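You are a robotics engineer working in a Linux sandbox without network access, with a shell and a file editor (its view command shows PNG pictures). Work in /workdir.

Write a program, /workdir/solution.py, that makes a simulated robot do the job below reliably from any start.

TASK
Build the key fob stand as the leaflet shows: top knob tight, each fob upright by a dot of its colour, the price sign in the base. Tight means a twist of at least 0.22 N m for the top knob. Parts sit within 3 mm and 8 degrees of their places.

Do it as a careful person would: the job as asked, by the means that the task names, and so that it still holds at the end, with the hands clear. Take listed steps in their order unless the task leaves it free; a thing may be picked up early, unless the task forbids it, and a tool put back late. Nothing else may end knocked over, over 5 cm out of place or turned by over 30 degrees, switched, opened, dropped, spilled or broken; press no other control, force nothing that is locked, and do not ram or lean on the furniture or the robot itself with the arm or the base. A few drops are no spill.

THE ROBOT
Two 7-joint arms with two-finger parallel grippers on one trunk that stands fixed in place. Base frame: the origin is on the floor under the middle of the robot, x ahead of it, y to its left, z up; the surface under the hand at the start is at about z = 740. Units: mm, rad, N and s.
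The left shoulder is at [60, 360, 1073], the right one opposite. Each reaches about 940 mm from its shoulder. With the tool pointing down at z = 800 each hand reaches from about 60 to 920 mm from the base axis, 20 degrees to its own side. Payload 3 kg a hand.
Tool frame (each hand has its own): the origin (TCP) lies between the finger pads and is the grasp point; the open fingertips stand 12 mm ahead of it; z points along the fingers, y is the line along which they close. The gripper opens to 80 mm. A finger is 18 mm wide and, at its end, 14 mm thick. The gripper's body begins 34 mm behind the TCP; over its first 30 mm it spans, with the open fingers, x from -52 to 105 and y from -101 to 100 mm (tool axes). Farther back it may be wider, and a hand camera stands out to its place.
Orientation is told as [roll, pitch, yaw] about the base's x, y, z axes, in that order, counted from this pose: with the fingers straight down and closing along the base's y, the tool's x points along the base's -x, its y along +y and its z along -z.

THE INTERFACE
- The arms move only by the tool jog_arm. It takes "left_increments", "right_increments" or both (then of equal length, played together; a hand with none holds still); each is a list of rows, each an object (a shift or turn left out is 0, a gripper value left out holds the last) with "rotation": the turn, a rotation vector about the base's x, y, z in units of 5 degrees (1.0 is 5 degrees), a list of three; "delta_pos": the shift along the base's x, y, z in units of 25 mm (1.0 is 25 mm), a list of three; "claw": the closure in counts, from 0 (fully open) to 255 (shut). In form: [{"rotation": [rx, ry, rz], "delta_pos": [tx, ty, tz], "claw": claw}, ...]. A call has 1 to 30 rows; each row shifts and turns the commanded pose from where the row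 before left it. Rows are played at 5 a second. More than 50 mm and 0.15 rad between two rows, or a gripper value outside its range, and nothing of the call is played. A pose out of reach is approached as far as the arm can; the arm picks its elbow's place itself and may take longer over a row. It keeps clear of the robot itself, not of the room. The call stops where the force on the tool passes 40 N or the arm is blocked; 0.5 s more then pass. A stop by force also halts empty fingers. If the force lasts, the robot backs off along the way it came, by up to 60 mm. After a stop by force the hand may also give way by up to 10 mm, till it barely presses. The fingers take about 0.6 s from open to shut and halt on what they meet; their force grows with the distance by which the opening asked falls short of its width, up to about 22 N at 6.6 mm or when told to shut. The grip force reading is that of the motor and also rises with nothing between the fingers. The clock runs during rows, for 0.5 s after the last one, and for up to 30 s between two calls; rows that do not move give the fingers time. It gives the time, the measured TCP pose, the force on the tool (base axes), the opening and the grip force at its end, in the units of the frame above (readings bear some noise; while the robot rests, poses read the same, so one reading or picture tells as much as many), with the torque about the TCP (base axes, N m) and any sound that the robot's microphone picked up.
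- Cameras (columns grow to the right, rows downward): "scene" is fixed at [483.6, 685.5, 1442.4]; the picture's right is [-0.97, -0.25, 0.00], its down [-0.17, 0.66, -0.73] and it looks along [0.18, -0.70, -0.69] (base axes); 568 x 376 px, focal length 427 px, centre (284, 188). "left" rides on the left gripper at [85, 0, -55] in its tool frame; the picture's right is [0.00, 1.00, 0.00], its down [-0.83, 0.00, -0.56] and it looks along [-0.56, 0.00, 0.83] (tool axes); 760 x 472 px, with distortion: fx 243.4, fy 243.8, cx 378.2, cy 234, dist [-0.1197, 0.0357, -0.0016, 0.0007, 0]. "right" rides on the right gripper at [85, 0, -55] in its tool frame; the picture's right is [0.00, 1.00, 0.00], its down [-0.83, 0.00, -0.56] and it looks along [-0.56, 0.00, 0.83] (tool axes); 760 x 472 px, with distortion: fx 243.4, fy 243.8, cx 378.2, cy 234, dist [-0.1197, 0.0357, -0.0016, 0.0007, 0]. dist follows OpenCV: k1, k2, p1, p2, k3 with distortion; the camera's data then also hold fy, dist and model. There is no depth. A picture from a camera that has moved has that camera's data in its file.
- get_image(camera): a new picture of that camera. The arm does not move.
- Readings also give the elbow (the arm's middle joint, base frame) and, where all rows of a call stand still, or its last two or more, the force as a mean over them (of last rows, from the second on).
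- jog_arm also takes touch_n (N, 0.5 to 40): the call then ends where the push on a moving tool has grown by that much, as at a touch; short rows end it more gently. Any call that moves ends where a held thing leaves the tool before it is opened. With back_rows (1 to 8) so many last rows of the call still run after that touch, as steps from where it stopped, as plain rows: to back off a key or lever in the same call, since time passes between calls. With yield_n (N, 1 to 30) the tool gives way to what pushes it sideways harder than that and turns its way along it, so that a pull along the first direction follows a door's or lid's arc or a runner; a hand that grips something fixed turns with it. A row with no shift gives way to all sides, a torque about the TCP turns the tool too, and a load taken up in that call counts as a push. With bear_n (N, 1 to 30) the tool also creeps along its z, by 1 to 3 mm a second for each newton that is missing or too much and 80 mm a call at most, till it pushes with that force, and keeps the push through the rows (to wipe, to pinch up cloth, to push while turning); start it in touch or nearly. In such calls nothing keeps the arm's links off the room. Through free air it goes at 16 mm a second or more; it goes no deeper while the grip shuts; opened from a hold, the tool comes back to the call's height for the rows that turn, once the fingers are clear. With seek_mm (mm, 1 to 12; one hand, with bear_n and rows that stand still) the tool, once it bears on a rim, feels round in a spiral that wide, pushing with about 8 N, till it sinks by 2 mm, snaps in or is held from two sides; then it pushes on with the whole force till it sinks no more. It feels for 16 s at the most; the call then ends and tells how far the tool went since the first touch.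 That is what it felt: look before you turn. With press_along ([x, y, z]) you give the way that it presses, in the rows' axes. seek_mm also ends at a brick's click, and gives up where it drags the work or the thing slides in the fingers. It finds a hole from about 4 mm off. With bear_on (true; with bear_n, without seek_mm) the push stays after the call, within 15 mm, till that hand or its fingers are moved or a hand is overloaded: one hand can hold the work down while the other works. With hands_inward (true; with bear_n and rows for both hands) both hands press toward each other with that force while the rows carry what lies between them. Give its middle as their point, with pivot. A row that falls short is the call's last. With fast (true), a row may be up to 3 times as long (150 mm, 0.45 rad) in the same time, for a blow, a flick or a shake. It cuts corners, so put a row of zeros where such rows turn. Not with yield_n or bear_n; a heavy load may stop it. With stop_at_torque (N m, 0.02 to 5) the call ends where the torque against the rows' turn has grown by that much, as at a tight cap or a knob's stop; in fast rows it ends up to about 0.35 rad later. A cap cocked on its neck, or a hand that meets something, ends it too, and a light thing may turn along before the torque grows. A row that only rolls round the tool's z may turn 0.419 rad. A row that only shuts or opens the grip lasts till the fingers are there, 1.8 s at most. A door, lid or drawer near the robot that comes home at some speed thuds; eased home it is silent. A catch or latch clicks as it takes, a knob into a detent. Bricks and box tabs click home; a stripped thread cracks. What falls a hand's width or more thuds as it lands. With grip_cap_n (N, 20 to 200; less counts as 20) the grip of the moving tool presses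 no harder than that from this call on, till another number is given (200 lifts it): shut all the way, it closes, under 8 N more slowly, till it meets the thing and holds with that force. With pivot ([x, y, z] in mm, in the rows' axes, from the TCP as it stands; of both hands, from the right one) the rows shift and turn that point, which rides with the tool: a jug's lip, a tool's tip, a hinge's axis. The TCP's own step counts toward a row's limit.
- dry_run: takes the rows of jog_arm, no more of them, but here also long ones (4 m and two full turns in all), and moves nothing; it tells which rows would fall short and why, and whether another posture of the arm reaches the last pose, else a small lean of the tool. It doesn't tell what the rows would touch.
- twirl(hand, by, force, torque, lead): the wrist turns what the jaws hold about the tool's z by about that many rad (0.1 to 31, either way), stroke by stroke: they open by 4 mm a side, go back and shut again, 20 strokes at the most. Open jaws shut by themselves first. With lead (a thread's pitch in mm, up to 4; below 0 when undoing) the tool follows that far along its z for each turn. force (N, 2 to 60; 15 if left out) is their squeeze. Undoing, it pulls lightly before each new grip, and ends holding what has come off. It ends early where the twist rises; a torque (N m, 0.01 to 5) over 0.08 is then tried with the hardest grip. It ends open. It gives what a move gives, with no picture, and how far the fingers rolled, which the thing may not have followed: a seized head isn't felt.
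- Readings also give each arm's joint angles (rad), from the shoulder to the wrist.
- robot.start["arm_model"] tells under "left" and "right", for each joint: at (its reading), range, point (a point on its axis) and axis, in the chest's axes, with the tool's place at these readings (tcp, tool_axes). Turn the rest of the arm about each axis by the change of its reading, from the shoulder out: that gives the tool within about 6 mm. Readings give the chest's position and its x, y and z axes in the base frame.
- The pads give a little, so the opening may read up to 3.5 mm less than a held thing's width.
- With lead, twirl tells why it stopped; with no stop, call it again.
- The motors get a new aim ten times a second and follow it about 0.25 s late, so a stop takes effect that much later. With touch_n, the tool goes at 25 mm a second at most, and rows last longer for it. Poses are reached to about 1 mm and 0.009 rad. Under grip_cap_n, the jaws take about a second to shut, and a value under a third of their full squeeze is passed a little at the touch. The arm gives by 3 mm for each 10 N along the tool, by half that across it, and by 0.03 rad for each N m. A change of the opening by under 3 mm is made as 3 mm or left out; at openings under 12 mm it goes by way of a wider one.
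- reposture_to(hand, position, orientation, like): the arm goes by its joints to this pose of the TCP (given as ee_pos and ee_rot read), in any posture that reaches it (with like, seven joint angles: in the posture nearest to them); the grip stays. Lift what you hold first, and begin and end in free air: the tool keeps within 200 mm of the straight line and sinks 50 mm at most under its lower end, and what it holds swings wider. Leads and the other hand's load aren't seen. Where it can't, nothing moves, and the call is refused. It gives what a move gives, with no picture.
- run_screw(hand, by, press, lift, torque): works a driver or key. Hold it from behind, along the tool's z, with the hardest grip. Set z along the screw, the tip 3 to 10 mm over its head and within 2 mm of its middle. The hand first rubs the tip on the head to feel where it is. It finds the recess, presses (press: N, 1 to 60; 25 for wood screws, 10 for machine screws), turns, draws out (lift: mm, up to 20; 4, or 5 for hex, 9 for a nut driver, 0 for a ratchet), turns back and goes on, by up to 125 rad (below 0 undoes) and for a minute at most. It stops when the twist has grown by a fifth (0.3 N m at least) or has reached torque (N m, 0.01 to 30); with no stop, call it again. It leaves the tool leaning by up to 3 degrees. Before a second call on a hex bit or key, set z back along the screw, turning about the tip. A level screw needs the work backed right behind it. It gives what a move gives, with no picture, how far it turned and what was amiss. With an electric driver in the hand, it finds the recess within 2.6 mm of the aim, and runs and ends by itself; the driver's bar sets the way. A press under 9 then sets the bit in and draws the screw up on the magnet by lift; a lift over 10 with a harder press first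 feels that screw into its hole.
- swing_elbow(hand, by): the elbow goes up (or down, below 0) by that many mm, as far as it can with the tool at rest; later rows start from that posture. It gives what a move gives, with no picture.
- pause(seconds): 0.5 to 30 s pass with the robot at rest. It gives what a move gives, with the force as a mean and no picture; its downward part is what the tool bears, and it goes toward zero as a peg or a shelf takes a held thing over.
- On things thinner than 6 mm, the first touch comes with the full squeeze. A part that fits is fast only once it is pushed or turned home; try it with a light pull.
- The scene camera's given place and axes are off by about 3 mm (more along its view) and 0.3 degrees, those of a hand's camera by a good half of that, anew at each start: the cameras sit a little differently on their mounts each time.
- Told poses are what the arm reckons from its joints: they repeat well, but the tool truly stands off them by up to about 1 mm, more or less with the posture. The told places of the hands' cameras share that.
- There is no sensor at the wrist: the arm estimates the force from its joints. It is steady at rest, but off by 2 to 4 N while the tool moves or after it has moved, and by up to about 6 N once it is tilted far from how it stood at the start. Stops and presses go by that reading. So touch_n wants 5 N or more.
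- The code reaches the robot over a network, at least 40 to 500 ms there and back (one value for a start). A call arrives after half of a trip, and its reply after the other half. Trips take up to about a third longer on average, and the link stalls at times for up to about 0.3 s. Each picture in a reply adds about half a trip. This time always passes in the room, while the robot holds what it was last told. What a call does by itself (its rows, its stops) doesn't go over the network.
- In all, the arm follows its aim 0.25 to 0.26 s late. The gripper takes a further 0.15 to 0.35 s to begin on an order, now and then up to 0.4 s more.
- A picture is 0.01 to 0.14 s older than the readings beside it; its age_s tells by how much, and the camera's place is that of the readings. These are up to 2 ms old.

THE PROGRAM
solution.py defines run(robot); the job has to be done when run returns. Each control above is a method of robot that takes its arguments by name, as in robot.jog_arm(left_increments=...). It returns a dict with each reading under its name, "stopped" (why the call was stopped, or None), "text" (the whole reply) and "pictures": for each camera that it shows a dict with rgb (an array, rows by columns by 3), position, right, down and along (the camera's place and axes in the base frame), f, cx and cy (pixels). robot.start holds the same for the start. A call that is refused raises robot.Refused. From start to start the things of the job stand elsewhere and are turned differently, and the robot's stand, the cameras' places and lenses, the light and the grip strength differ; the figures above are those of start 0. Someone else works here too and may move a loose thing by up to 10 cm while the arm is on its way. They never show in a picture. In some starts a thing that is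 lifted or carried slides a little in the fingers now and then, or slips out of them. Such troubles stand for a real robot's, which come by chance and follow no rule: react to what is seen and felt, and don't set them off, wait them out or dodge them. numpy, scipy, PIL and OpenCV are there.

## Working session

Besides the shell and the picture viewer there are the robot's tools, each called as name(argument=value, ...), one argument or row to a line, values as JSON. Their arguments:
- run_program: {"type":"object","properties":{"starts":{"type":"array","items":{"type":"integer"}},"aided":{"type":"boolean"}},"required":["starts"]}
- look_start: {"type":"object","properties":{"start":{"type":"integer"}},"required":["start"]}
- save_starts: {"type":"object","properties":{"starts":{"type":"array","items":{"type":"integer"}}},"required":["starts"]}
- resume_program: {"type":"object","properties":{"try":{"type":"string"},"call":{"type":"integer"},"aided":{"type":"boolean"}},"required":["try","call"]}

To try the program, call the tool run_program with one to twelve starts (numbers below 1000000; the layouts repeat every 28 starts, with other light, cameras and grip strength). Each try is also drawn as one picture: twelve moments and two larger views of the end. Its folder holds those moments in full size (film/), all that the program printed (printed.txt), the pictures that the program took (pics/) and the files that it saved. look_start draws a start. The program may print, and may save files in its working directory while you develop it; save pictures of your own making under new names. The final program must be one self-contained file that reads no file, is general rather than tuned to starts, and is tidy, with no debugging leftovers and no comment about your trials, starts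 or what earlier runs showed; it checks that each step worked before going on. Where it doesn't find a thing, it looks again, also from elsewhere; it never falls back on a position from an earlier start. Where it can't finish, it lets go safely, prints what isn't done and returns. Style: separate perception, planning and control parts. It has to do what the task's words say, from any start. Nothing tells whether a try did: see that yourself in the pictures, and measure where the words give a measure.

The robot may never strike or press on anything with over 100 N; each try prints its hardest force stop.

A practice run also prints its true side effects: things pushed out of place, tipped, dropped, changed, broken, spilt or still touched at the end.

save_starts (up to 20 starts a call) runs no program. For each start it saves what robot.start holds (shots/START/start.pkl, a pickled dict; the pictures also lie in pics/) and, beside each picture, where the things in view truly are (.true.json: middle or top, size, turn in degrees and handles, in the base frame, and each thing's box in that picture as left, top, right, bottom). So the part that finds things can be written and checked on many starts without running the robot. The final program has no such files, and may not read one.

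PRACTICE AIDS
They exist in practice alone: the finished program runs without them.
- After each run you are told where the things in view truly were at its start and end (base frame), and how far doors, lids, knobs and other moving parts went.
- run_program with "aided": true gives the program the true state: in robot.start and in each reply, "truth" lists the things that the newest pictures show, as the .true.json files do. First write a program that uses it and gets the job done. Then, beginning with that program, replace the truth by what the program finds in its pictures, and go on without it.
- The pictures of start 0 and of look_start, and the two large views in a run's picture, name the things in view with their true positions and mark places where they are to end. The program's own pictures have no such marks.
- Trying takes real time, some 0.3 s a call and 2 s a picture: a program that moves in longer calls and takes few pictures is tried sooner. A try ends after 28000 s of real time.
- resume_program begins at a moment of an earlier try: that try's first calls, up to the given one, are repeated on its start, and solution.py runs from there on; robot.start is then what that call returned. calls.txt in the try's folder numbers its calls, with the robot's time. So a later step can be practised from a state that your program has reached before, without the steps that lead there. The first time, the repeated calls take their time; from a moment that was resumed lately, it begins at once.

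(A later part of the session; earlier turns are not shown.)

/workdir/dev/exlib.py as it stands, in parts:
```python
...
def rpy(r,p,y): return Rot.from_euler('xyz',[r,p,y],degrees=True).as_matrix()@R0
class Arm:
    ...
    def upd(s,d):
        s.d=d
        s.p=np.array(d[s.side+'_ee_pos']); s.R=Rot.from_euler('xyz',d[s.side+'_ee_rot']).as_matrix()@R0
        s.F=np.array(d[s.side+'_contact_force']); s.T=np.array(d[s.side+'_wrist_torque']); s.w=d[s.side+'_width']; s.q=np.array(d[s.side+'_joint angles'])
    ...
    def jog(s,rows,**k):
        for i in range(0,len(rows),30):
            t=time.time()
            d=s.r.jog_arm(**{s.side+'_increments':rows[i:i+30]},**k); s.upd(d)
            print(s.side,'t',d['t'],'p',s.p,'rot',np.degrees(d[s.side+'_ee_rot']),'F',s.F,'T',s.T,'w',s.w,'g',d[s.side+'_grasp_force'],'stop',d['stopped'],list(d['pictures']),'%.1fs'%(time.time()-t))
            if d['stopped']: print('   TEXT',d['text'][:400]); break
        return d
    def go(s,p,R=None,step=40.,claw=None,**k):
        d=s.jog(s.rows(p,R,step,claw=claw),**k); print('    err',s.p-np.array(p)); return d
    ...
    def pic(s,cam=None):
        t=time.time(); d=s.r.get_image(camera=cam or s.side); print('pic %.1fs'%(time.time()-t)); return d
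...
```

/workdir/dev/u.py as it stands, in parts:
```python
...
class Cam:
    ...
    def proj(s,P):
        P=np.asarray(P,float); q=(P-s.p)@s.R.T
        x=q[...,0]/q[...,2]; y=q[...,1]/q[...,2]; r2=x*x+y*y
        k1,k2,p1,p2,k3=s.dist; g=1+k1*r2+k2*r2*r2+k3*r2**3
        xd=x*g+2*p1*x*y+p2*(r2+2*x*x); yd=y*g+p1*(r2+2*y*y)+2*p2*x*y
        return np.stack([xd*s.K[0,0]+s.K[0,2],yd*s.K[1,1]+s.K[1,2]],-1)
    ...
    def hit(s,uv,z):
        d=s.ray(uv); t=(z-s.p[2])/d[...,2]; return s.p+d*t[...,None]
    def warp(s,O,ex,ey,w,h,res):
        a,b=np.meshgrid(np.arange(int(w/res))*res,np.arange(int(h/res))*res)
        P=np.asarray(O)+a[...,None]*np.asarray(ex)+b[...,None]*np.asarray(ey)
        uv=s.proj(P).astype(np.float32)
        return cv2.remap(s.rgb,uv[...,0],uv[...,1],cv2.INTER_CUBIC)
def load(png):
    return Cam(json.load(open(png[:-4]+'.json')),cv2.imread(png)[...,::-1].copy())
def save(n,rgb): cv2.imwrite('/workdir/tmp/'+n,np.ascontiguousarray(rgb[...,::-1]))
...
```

View /workdir/tmp/a.png

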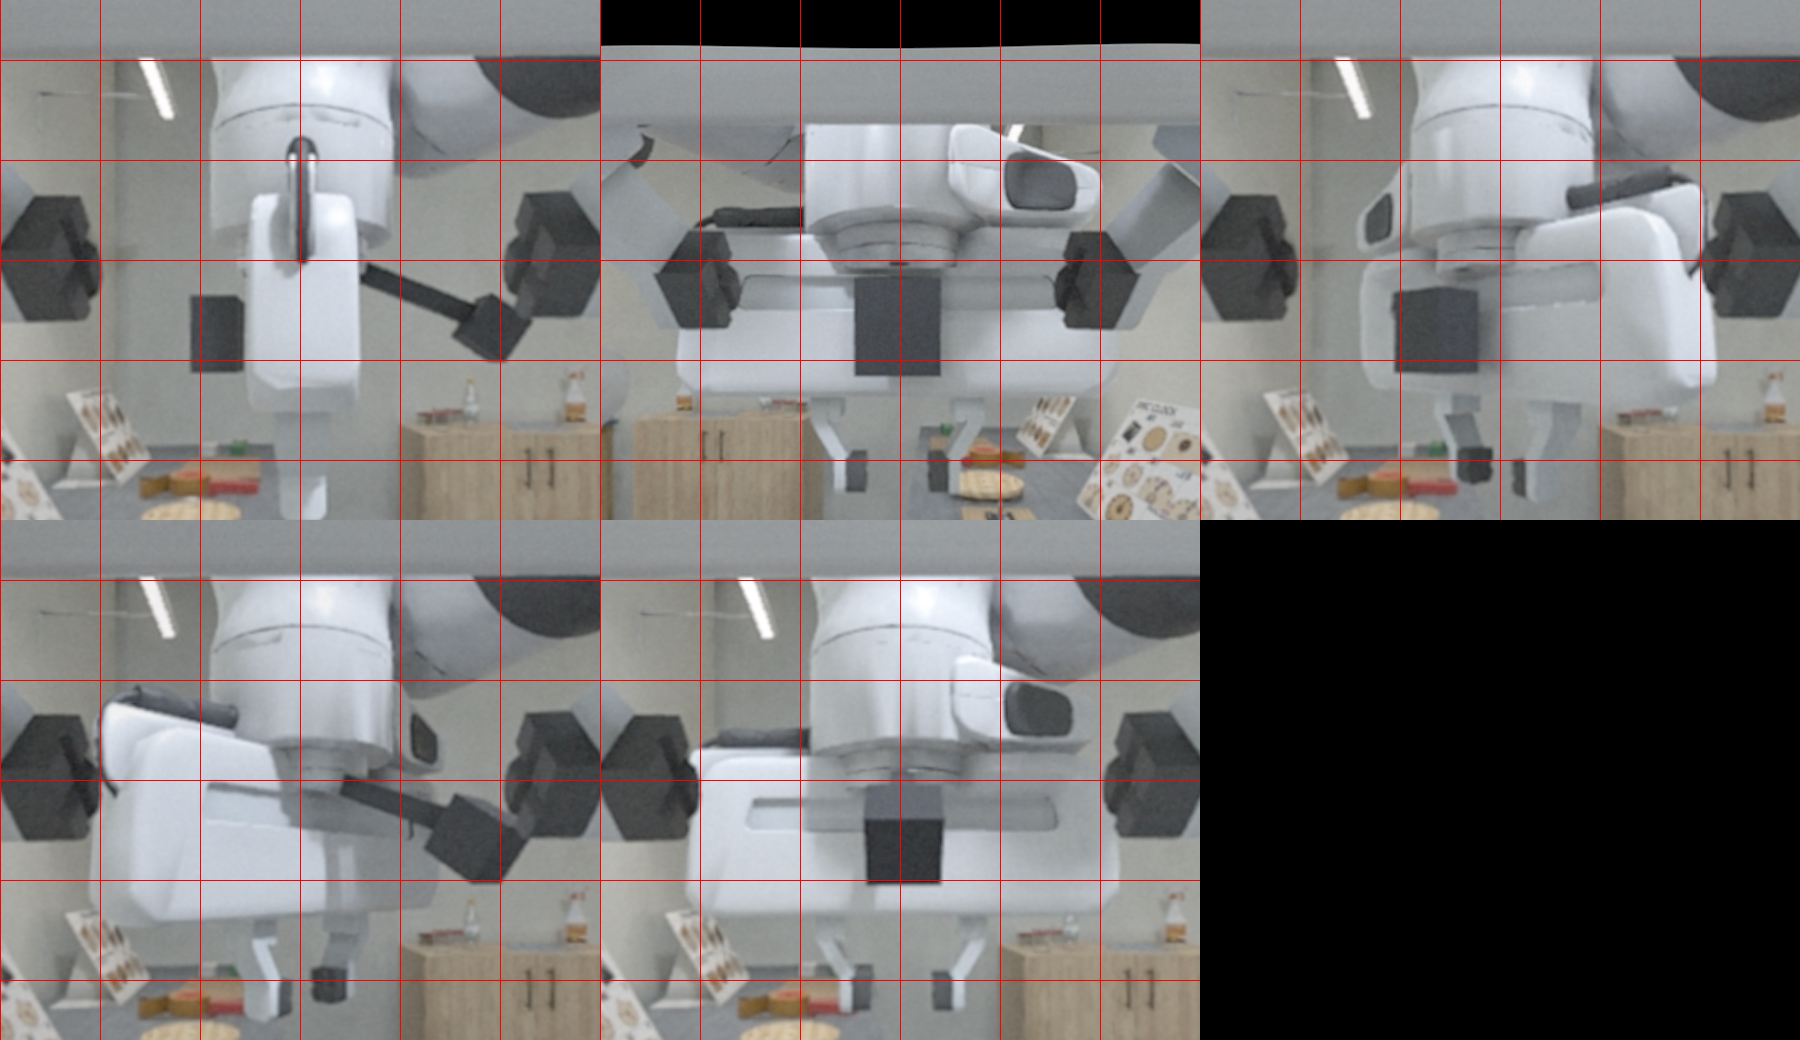

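View /workdir/tmp/b.png

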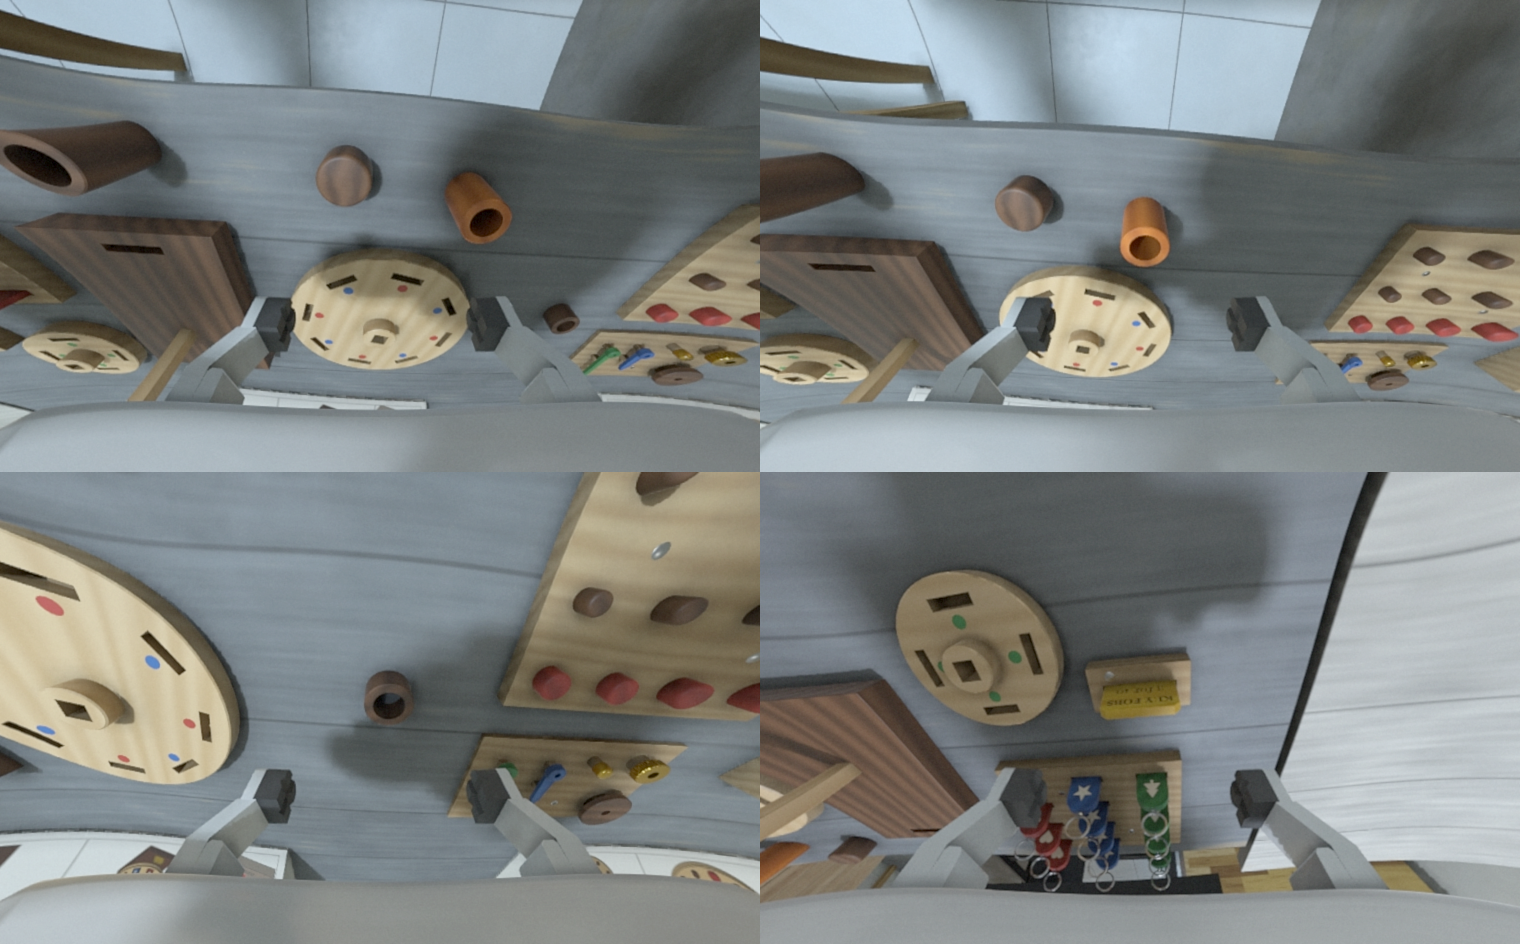

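```bash
cd /workdir/dev; cat > ba1.py <<'E'
from u import *
from scipy.spatial.transform import Rotation as Rot
from scipy.optimize import least_squares
import copy
R0=np.diag([-1.,1,-1])
for s in (0,1,2,3,4):
    d=pickle.load(open(f'../shots/{s}/start.pkl','rb'))
    for h in('left','right'):
        R=Rot.from_euler('xyz',d[h+'_ee_rot']).as_matrix()@R0; print(R.T@(d['pictures'][h]['position']-d[h+'_ee_pos']),end=' ')
    print()
LOG=pickle.load(open('../runs/005_start3/log.pkl','rb'))
cams=[Cam(e['pic']) for e in LOG if e['tag'] in('cal',)]
def dots(x,y,z,yaw,r): a=np.radians(yaw+45*np.arange(8)); return np.c_[x+r*np.cos(a),y+r*np.sin(a),np.full(8,z)]
obs=[]
D=dots(696,99,758,-19,61)
for i,c in enumerate(cams):
    for k,P in enumerate(D):
        res=0.25; im=c.warp(P-[12,12,0],[1,0,0],[0,1,0],24,24,res).astype(float)+1
        lg=np.log(im); f=(lg[...,0]-lg[...,1]) if k%2==0 else (lg[...,2]-lg[...,0])
        f=cv2.GaussianBlur(f,(0,0),1); bg=np.median(f); mx=np.percentile(f,95)
        if mx-bg<0.25: continue
        m=(f>(bg+mx)/2).astype(np.uint8); n,lab,st,ce=cv2.connectedComponentsWithStats(m); j=1+np.argmax(st[1:,4]); area=st[j,4]*res*res
        if not 55<area<95 or abs(st[j,2]-st[j,3])>4: continue
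        Q=P-[12,12,0]+np.r_[ce[j]*res,0]; obs.append((i,k,c.proj(Q),area))
print(len(obs),np.sqrt(np.median([o[3] for o in obs])/np.pi))
def corr(c,m,intr):
    c=copy.copy(c); c.p=c.p+c.R.T@m[:3]; c.R=Rot.from_rotvec(m[3:]/1000).as_matrix().T@c.R
    c.K=c.K.copy(); c.K[0,0]+=intr[0]; c.K[1,1]+=intr[0]; c.K[0,2]+=intr[1]; c.K[1,2]+=intr[2]; c.dist=c.dist+[intr[3]/100,0,0,0,0]; return c
for use in (0,1,2):
    def f(v):
        Dd=dots(*v[:5]); intr=v[11:15]*(use==1); cs=[corr(c,v[5:11],intr) for c in cams]
        if use==2:
            for i,c in enumerate(cs): c.p=c.p+v[15+3*i:18+3*i]
        return np.r_[np.concatenate([cs[i].proj(Dd[k])-uv for i,k,uv,_ in obs]),v[11:15]*1e-3,v[15:]*0.3]
    r=least_squares(f,np.r_[696,99,758,-19,61,np.zeros(10+3*len(cams))]); e=r.fun[:2*len(obs)].reshape(-1,2)
    print(use,r.x[:15],'rms',e.std())
    if use==2: print(r.x[15:].reshape(-1,3).T)
    print([ (i,*np.round(e[[j for j,o in enumerate(obs) if o[0]==i]].mean(0),2).tolist()) for i in range(len(cams))])
E
python3 ba1.py
```

```text
[ 85.7   1.  -54.6] [ 85.9   1.  -56.1] 
[ 85.6   1.2 -54.7] [ 85.8    0.93 -56.  ] 
[ 85.5   0.6 -54.7] [ 85.6   0.8 -56.2] 
[ 85.7   0.9 -54.7] [ 85.9   1.  -55.9] 
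[ 85.4   0.9 -54.6] [ 86.     0.73 -55.9 ] 
81 4.252526356040208
0 [696.28  99.09 756.65 -18.75  63.87  -1.84   0.76  -4.37  -2.02   0.5    0.54   0.     0.     0.     0.  ] rms 0.14410941497674984
[(0, -0.06, 0.11), (1, 0.01, 0.01), (2, 0.25, 0.0), (3, -0.08, -0.01), (4, -0.0, -0.22), (5, -0.12, -0.05), (6, -0.01, 0.1), (7, -0.01, -0.28), (8, -0.09, 0.18), (9, 0.24, -0.1), (10, 0.07, -0.04), (11, -0.17, -0.0), (12, -0.17, 0.07), (13, 0.17, 0.16)]
1 [696.29  99.09 756.48 -18.75  63.99  -1.83   0.52  -4.25  -0.84  -0.8    0.4   -0.47  -0.32  -0.56   0.12] rms 0.14199057786905725
[(0, -0.06, 0.11), (1, 0.02, 0.0), (2, 0.26, 0.0), (3, -0.07, 0.01), (4, -0.0, -0.21), (5, -0.12, -0.03), (6, -0.01, 0.11), (7, -0.01, -0.28), (8, -0.1, 0.18), (9, 0.24, -0.12), (10, 0.08, -0.02), (11, -0.18, -0.03), (12, -0.17, 0.07), (13, 0.15, 0.15)]
2 [696.24  99.07 756.74 -18.8   63.85  -1.86   0.64  -4.4   -2.55   0.31   1.42   0.    -0.    -0.    -0.  ] rms 0.05265128897985321
[[-0.1   0.    0.24 -0.11 -0.24  0.07 -0.03 -0.21  0.14 -0.02  0.08 -0.02  0.07  0.12]
 [ 0.05  0.01  0.04 -0.09 -0.04 -0.12  0.08 -0.   -0.04  0.14  0.06 -0.08 -0.14  0.13]
 [ 0.25  0.17  0.2  -0.04 -0.23 -0.25  0.02 -0.14  0.03  0.08 -0.05  0.06  0.06 -0.14]]
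[(0, -0.0, 0.0), (1, 0.0, 0.0), (2, 0.0, 0.0), (3, -0.0, 0.0), (4, 0.0, -0.0), (5, -0.0, -0.0), (6, 0.0, 0.0), (7, -0.0, -0.0), (8, 0.0, 0.0), (9, 0.01, -0.01), (10, 0.0, 0.0), (11, -0.0, -0.0), (12, 0.01, 0.0), (13, 0.0, 0.0)]
```

```bash
cd /workdir/dev; cat >> u.py <<'E'
import copy
from scipy.spatial.transform import Rotation as Rot
def corr(c,m):
    m=np.array(m,float); c=copy.copy(c); c.p=c.p+c.R.T@m[:3]; c.R=Rot.from_rotvec(m[3:]/1000).as_matrix().T@c.R; return c
def gam(im,g=0.7): return (255*(im/255.)**g).astype(np.uint8)
def patch(c,ctr,yaw,w,h,res,grid=5,ey=None):
    a=np.radians(yaw); ex=np.array([np.cos(a),np.sin(a),0]); ey=np.array([-np.sin(a),np.cos(a),0]) if ey is None else np.array(ey,float)
    im=gam(c.warp(np.array(ctr)-ex*w/2-ey*h/2,ex,ey,w,h,res))
    if grid:
        for x in np.arange(-(w/2//grid)*grid,w/2,grid):
            for y in np.arange(-(h/2//grid)*grid,h/2,grid):
                cv2.circle(im,(int(round((x+w/2)/res)),int(round((y+h/2)/res))),2 if x==0 and y==0 else 1,(255,0,0),-1)
    return im
E
python3 - <<'E'
from u import *
LOG=pickle.load(open('../runs/005_start3/log.pkl','rb'))
ML=[-1.84,0.76,-4.37,-2.02,0.5,0.54]
cams=[corr(Cam(e['pic']),ML) for e in LOG if e['tag'] in('cal',)]
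kn=[corr(Cam(e['pic']),ML) for e in LOG if e['tag'] in('knob','short')]
T=np.array([696.28,99.09,756.65]); yaw=-18.75
def at(r,a,z=0): a=np.radians(yaw+a); return T+[r*np.cos(a),r*np.sin(a),z]
row1=[patch(cams[9],at(0,0,13.35),yaw,44,44,0.1),patch(cams[10],at(0,0,13.35),yaw,44,44,0.1),patch(cams[9],at(78,180),yaw,44,44,0.1),patch(cams[10],at(78,180),yaw,44,44,0.1)]
row2=[patch(kn[2],[698,306,760],0,44,44,0.1),patch(kn[1],[548,163,784],0,44,44,0.1),patch(kn[0],[560,75,760],0,44,44,0.1),patch(kn[1],[560,75,760],0,44,44,0.1)]
save('a.png',np.vstack([np.hstack(row1),np.hstack(row2)]))
E
```

```text
(no output)
```

View /workdir/tmp/a.png

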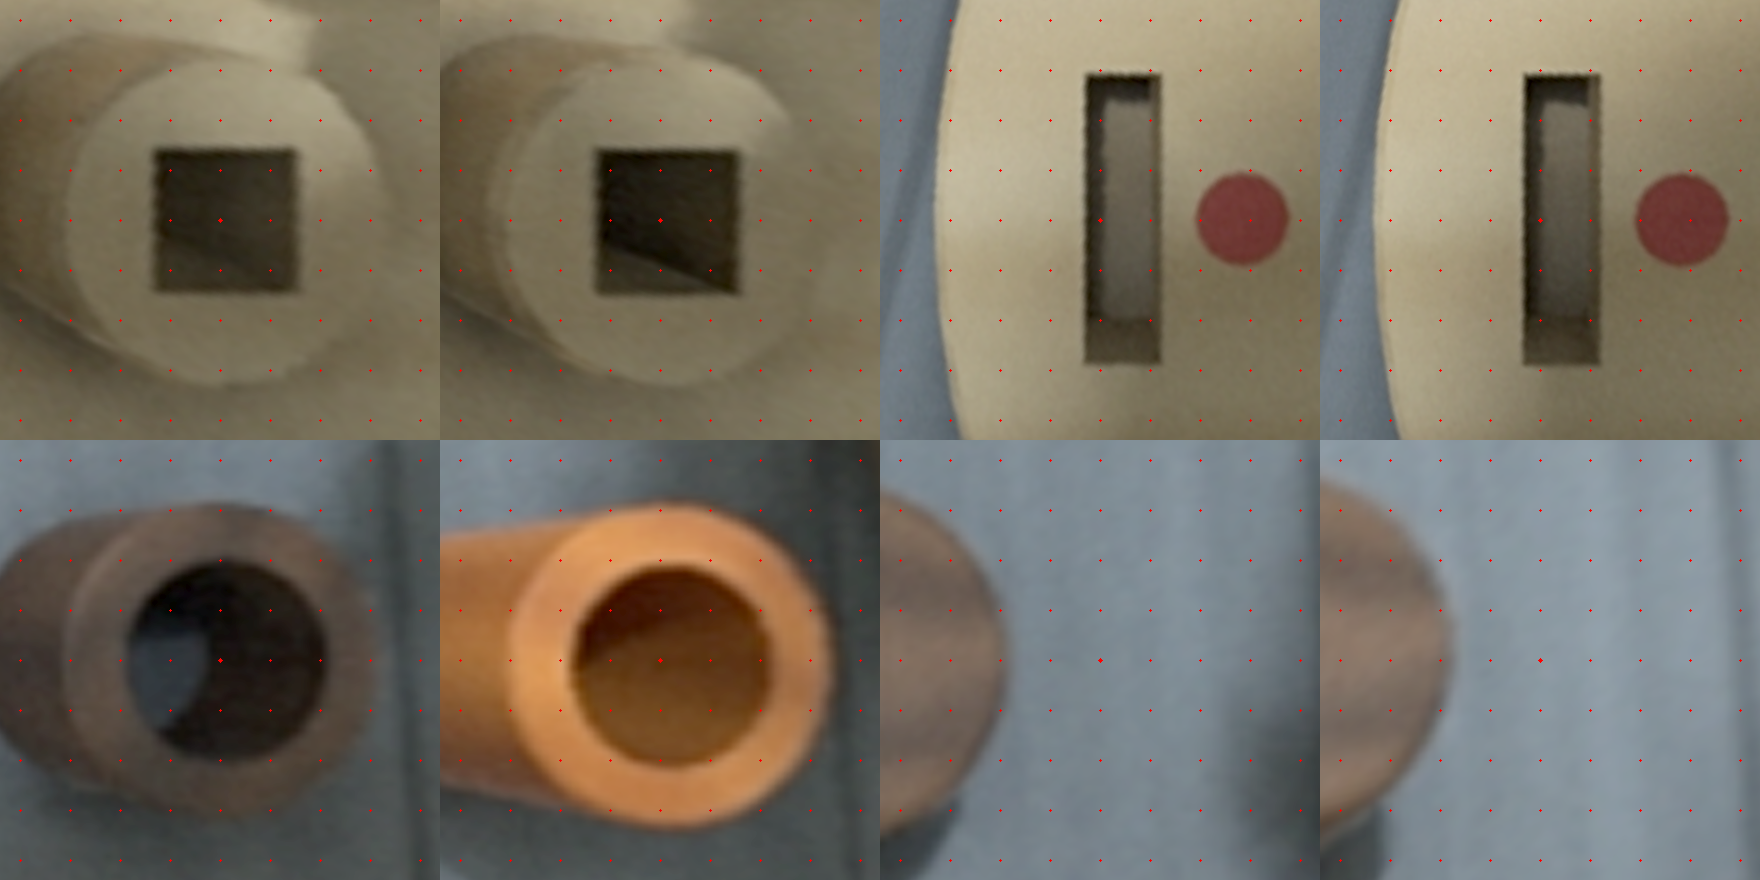

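```bash
cd /workdir/dev; cat > ba2.py <<'E'
from u import *
from scipy.optimize import least_squares
LOG=pickle.load(open('../runs/005_start3/log.pkl','rb'))
cams=[load(f'../runs/004_start3/pics/{n}_right.png') for n in('033','036','039')]+[Cam(LOG[-1]['pic'])]
def dots(x,y,z,yaw,r,n): a=np.radians(yaw+360/n*np.arange(n)); return np.c_[x+r*np.cos(a),y+r*np.sin(a),np.full(n,z)]
def allD(v): return np.r_[dots(v[0],v[1],v[2],v[3],64,8),dots(v[4],v[5],v[2],v[6],v[7],4)]
v0=np.r_[696.3,99.1,756,-18.8,776,-295,-94,29]
obs=[]
for i,c in enumerate(cams):
    for k,P in enumerate(allD(v0)):
        if (P-c.p)@c.R[2]<30: continue
        res=0.25; im=c.warp(P-[12,12,0],[1,0,0],[0,1,0],24,24,res).astype(float)+1
        lg=np.log(im); f=(lg[...,1]-lg[...,0]) if k>7 else (lg[...,0]-lg[...,1]) if k%2==0 else (lg[...,2]-lg[...,0])
        f=cv2.GaussianBlur(f,(0,0),1); bg=np.median(f); mx=np.percentile(f,95)
        if mx-bg<0.25: continue
        m=(f>(bg+mx)/2).astype(np.uint8); n,lab,st,ce=cv2.connectedComponentsWithStats(m); j=1+np.argmax(st[1:,4]); area=st[j,4]*res*res
        if not 45<area<95 or abs(st[j,2]-st[j,3])>5: continue
        obs.append((i,k,c.proj(P-[12,12,0]+np.r_[ce[j]*res,0])))
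print([(o[0],o[1]) for o in obs])
def f(v):
    D=allD(v); cs=[corr(c,v[8:]) for c in cams]
    return np.r_[np.concatenate([cs[i].proj(D[k])-uv for i,k,uv in obs])/0.2,v[8:]/3,(v[2]-756)/0.5]
r=least_squares(f,np.r_[v0,np.zeros(6)]); print(r.x,r.fun[:-7].std()*.2)
cs=[corr(c,r.x[8:]) for c in cams]; S=np.r_[r.x[4:6],r.x[2]]
c031=corr(load('../runs/004_start3/pics/031_right.png'),r.x[8:])
row1=[patch(cs[2],[709,-113,943],-93,44,44,0.1),patch(cs[2],[709,-113,955],-93,44,44,0.1),patch(cs[2],[709,-113,765],-93,44,44,0.1),patch(cs[3],S+[40*np.cos(np.radians(r.x[6]+90)),40*np.sin(np.radians(r.x[6]+90)),0],r.x[6],44,44,0.1)]
a=np.radians(-94); n=np.array([-np.sin(a),np.cos(a),0])
row2=[patch(c031,np.array([525,-325,778])-3.5*n,-94,44,88,0.1,ey=[0,0,-1]),patch(cs[1],[730,-397,770],-94,66,88,0.1,ey=[0,0,-1]),patch(cs[0],[585,-106,765],-183,66,88,0.1)]
save('a.png',np.vstack([np.hstack(row1),np.hstack(row2)]))
ML=[-1.84,0.76,-4.37,-2.02,0.5,0.54]
kn=[corr(Cam(e['pic']),ML) for e in LOG if e['tag'] in('knob',)]
for z in(758,760,762,764): print(z,kn[0].hit(np.array([345,180.]),z),kn[1].hit(np.array([1021-760,206.]),z))
E
python3 ba2.py
```

```text
[(0, 8), (0, 10), (0, 11), (1, 8), (1, 9), (1, 10), (1, 11), (2, 0), (2, 1), (2, 2), (2, 3), (2, 4), (2, 5), (2, 6), (2, 7), (2, 8), (2, 9), (2, 10), (2, 11), (3, 8), (3, 9), (3, 11)]
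[ 696.04   98.52  755.96  -18.71  776.3  -295.24  -93.66   28.04   -1.11    1.66    4.73    0.04    0.29   -2.67] 0.1824065780707148
758 [532.56  76.18 758.  ] [531.15  75.59 758.  ]
760 [531.75  76.47 760.  ] [530.12  76.71 760.  ]
762 [530.94  76.75 762.  ] [529.09  77.83 762.  ]
764 [530.13  77.04 764.  ] [528.06  78.95 764.  ]
```

View /workdir/tmp/a.png

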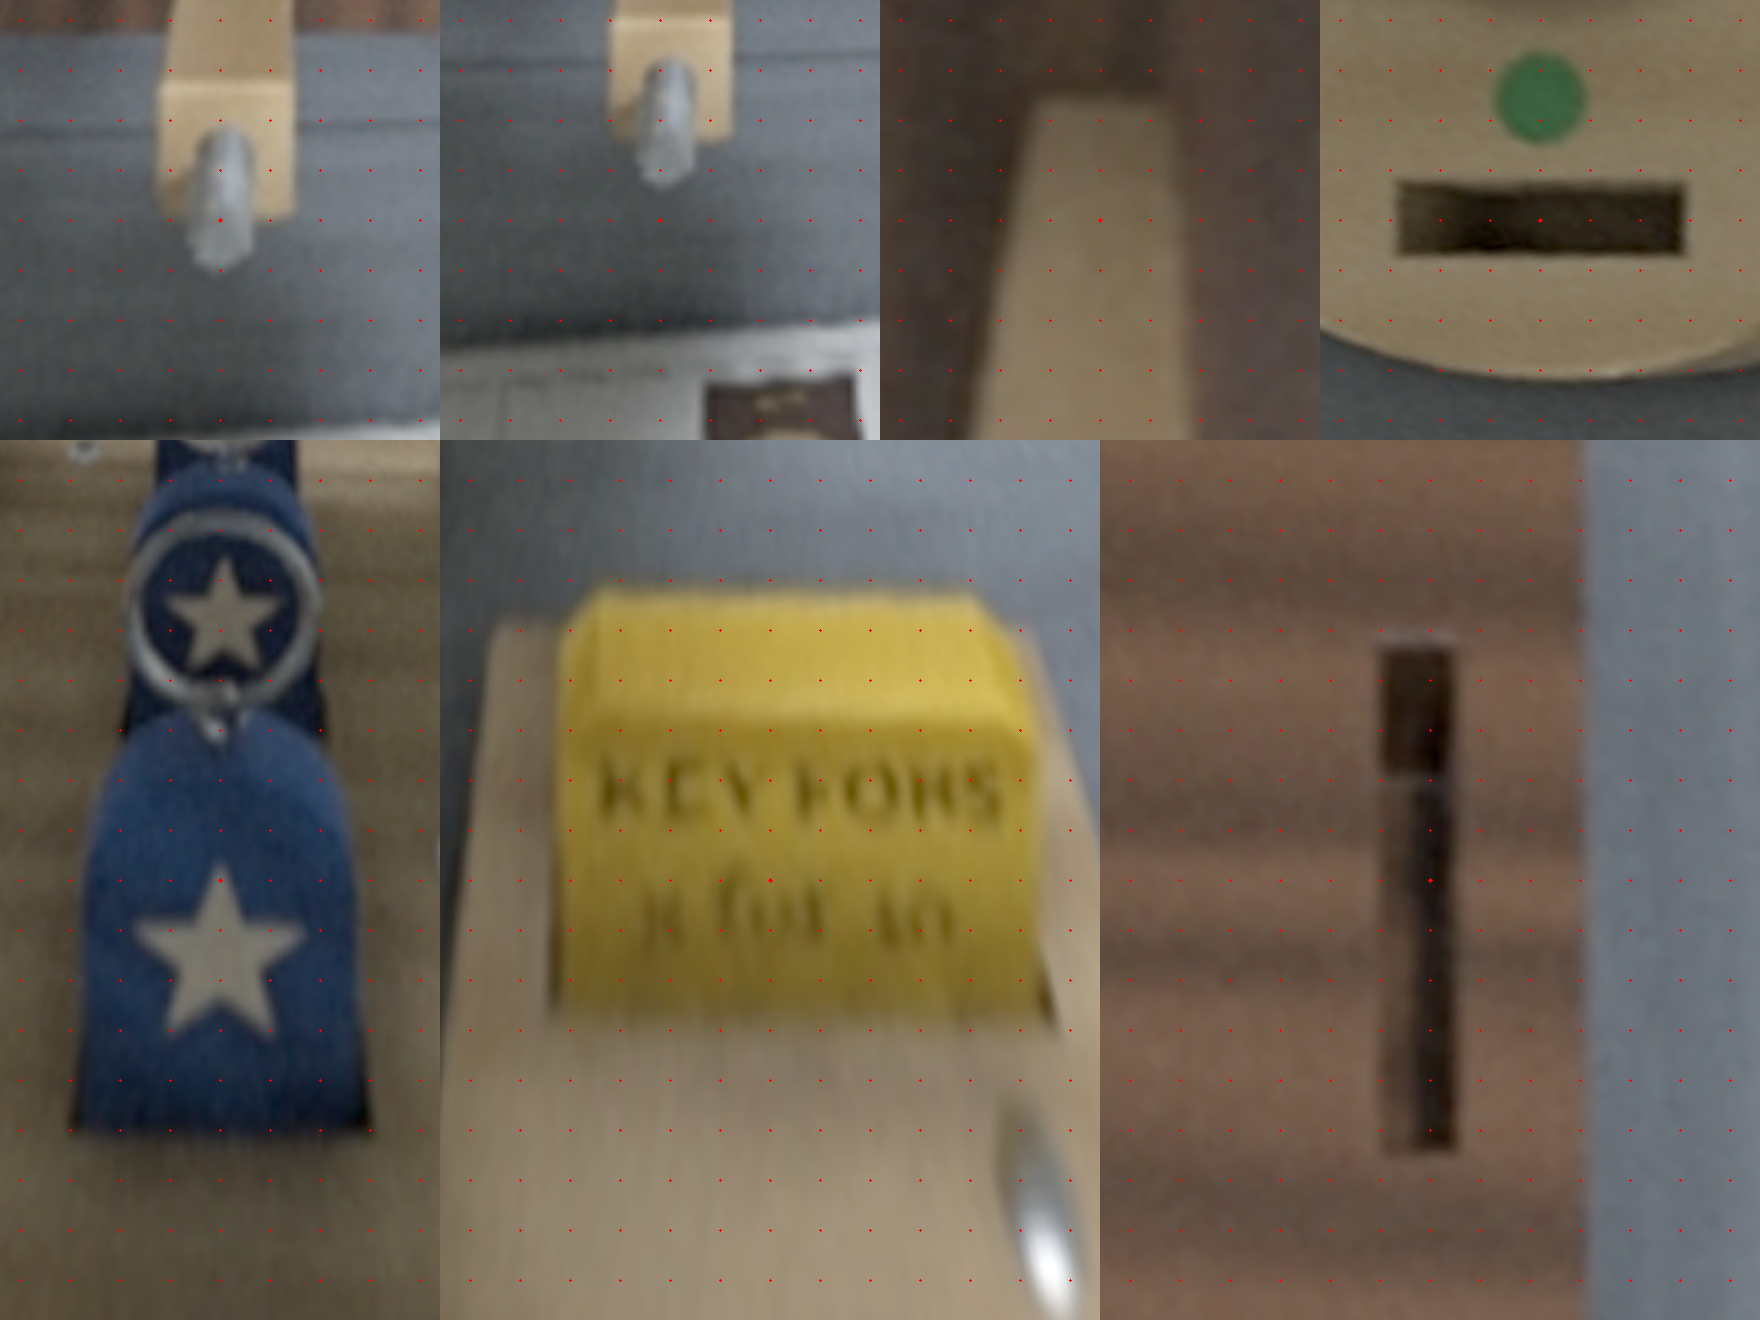

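```bash
cd /workdir/dev; python3 - <<'E'
s=open('exlib.py').read()
s=s.replace("R0=np.diag","_f=open('log.txt','w')\nimport builtins\ndef print(*a): builtins.print(*a,file=_f,flush=True)\nR0=np.diag")
s=s.replace("if d['stopped']: print('   TEXT',d['text'][:400]); break","s.extra(d)\n            if d['stopped']: break")
s=s.replace("    def go(s","""    def extra(s,d):
        for k in d:
            if not(k.startswith('left') or k.startswith('right') or k.startswith('chest') or k in('t','text','stopped','pictures')): print('      +',k,d[k])
        for l in d['text'].split('\\n'):
            if l.split(':')[0] not in d: print('      >',l)
    def fine(s,p,R,n=3):
        s.go(p,R)
        for i in range(n):
            if np.linalg.norm(s.p-p)<0.25: break
            s.go(p,R)
    def go(s""")
open('exlib.py','w').write(s)
E
cat > ex3.py <<'E'
def run(robot):
    L=Arm(robot,'left'); Rr=Arm(robot,'right')
    L.go([650,250,1000])
    for k in range(2): L.jog([{}])
    d=robot.pause(seconds=1.0); L.upd(d); print('pause',L.p,L.F)
    for k in range(6): L.jog([{'delta_pos':[0.3/25,0,0]}])
    for k in range(6): L.jog([{'delta_pos':[-0.3/25,0,0]}])
    print(robot.dry_run(left_increments=[{'delta_pos':[4,0,0]},{'delta_pos':[4,0,0]},{'delta_pos':[4,0,0]},{'delta_pos':[-12,0,0],'rotation':[0,0,30]}]))
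    post=np.array([703.5,-113.]); yawB=-3
    for yw in (0,70):
        Rr.go([*post,1000],rpy(0,0,yw)); Rr.go([*post,968],rpy(0,0,yw)); Rr.pic()
    Rr.go([*post,1000],rpy(0,0,0))
    Rr.go([500,-380,1050],rpy(0,0,0))
    def stack(A,xy,ztop,h,dz,y0,y1,tilt,zrel,park):
        Rp=rpy(0,tilt,y0); Rq=rpy(0,tilt,y1); zg=ztop+dz
        A.go([*xy,1020],Rp,claw=80); A.go([*xy,zg+40],Rp); A.fine(np.array([*xy,zg]),Rp); A.pic()
        A.jog([{'claw':255}]); A.jog([{}]*3); A.pic()
        zb=962+h+dz
        A.go([*xy,zb],Rp); A.jog([{}]*3); A.go([*post,zb],Rq); A.fine(np.array([*post,947+h+dz]),Rq); A.pic()
        d=A.go([*post,930+h+dz],Rq,touch_n=6)
        if d['stopped']:
            A.pic()
            A.jog([{}]*5,bear_n=8,seek_mm=4,press_along=[0,0,-1])
        d=A.go([*A.p[:2],zrel],A.R,touch_n=10); A.pic()
        A.jog([{'claw':100}]); A.jog([{}]*2); A.pic()
        A.go([*post,1030],Rq); A.go(park,rpy(0,0,0))
    stack(L,(698.3,306),760,20,-2,-30,-30,-15,932,[600,250,1050])
    stack(L,(696.3,99.1),770,30,1,-18.75,-3,-15,932,[600,250,1050])
    stack(Rr,(508,-76),794,54,-2,20,20,0,928,[500,-380,1050])
    stack(Rr,(776.3,-295.2),770,30,0,-3.66,-3,0,926,[500,-380,1050])
    stack(L,(548.7,163),784,44,-4,-30,-30,-15,938,[600,250,1050])
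    L.go([531,76,850],claw=80); L.pic(); L.go([531,76,755]); L.pic(); L.jog([{'claw':255}]); L.go([531,76,850]); L.pic()
E
cat exlib.py ex3.py > ../solution.py
```

```text
(no output)
```

run_program(
  starts=[3],
)

```text
start 3: the program ran to its end; ended at 214 s after 162 calls; force stops 0; side effects: stand knob is still touched; picture: runs/006_start3/film.png
truly, at the start (base frame, mm): stand base middle [674.0, -111.0, 847.0], turned -93.0 degrees; short sleeve middle [698.0, 306.0, 750.0], turned 176.0 degrees; long sleeve middle [508.0, -76.0, 767.0], turned -50.0 degrees; orange sleeve middle [548.0, 163.0, 762.0], turned -111.0 degrees; large tier middle [696.0, 99.0, 755.0], turned -19.0 degrees; small tier middle [776.0, -295.0, 755.0], turned -94.0 degrees; red key fob middle [530.0, -263.0, 778.0], turned -94.0 degrees; blue key fob middle [525.0, -325.0, 778.0], turned -94.0 degrees; red key fob middle [570.0, -266.0, 778.0], turned -94.0 degrees; blue key fob middle [565.0, -328.0, 778.0], turned -94.0 degrees; red key fob middle [610.0, -269.0, 778.0], turned -94.0 degrees; blue key fob middle [605.0, -331.0, 778.0], turned -94.0 degrees; red key fob middle [649.0, -272.0, 778.0], turned -94.0 degrees; blue key fob middle [645.0, -334.0, 778.0], turned -94.0 degrees; green key fob middle [520.0, -387.0, 778.0], turned -94.0 degrees; green key fob middle [560.0, -390.0, 778.0], turned -94.0 degrees
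truly, at the end (base frame, mm): stand base middle [673.0, -111.0, 847.0], turned -93.0 degrees; long sleeve middle [704.0, -112.0, 841.0], turned -51.0 degrees; orange sleeve middle [703.0, -113.0, 920.0], turned -111.0 degrees; large tier middle [703.0, -113.0, 799.0], turned -3.0 degrees; small tier middle [703.0, -113.0, 883.0], turned -93.0 degrees; red key fob middle [530.0, -263.0, 778.0], turned -94.0 degrees; blue key fob middle [525.0, -325.0, 778.0], turned -94.0 degrees; red key fob middle [570.0, -266.0, 778.0], turned -94.0 degrees; blue key fob middle [565.0, -328.0, 778.0], turned -94.0 degrees; red key fob middle [610.0, -269.0, 778.0], turned -94.0 degrees; blue key fob middle [605.0, -331.0, 778.0], turned -94.0 degrees; red key fob middle [649.0, -272.0, 778.0], turned -94.0 degrees; blue key fob middle [645.0, -334.0, 778.0], turned -94.0 degrees; green key fob middle [520.0, -387.0, 778.0], turned -94.0 degrees; green key fob middle [560.0, -390.0, 778.0], turned -94.0 degrees; green key fob middle [600.0, -393.0, 778.0], turned -94.0 degrees
```

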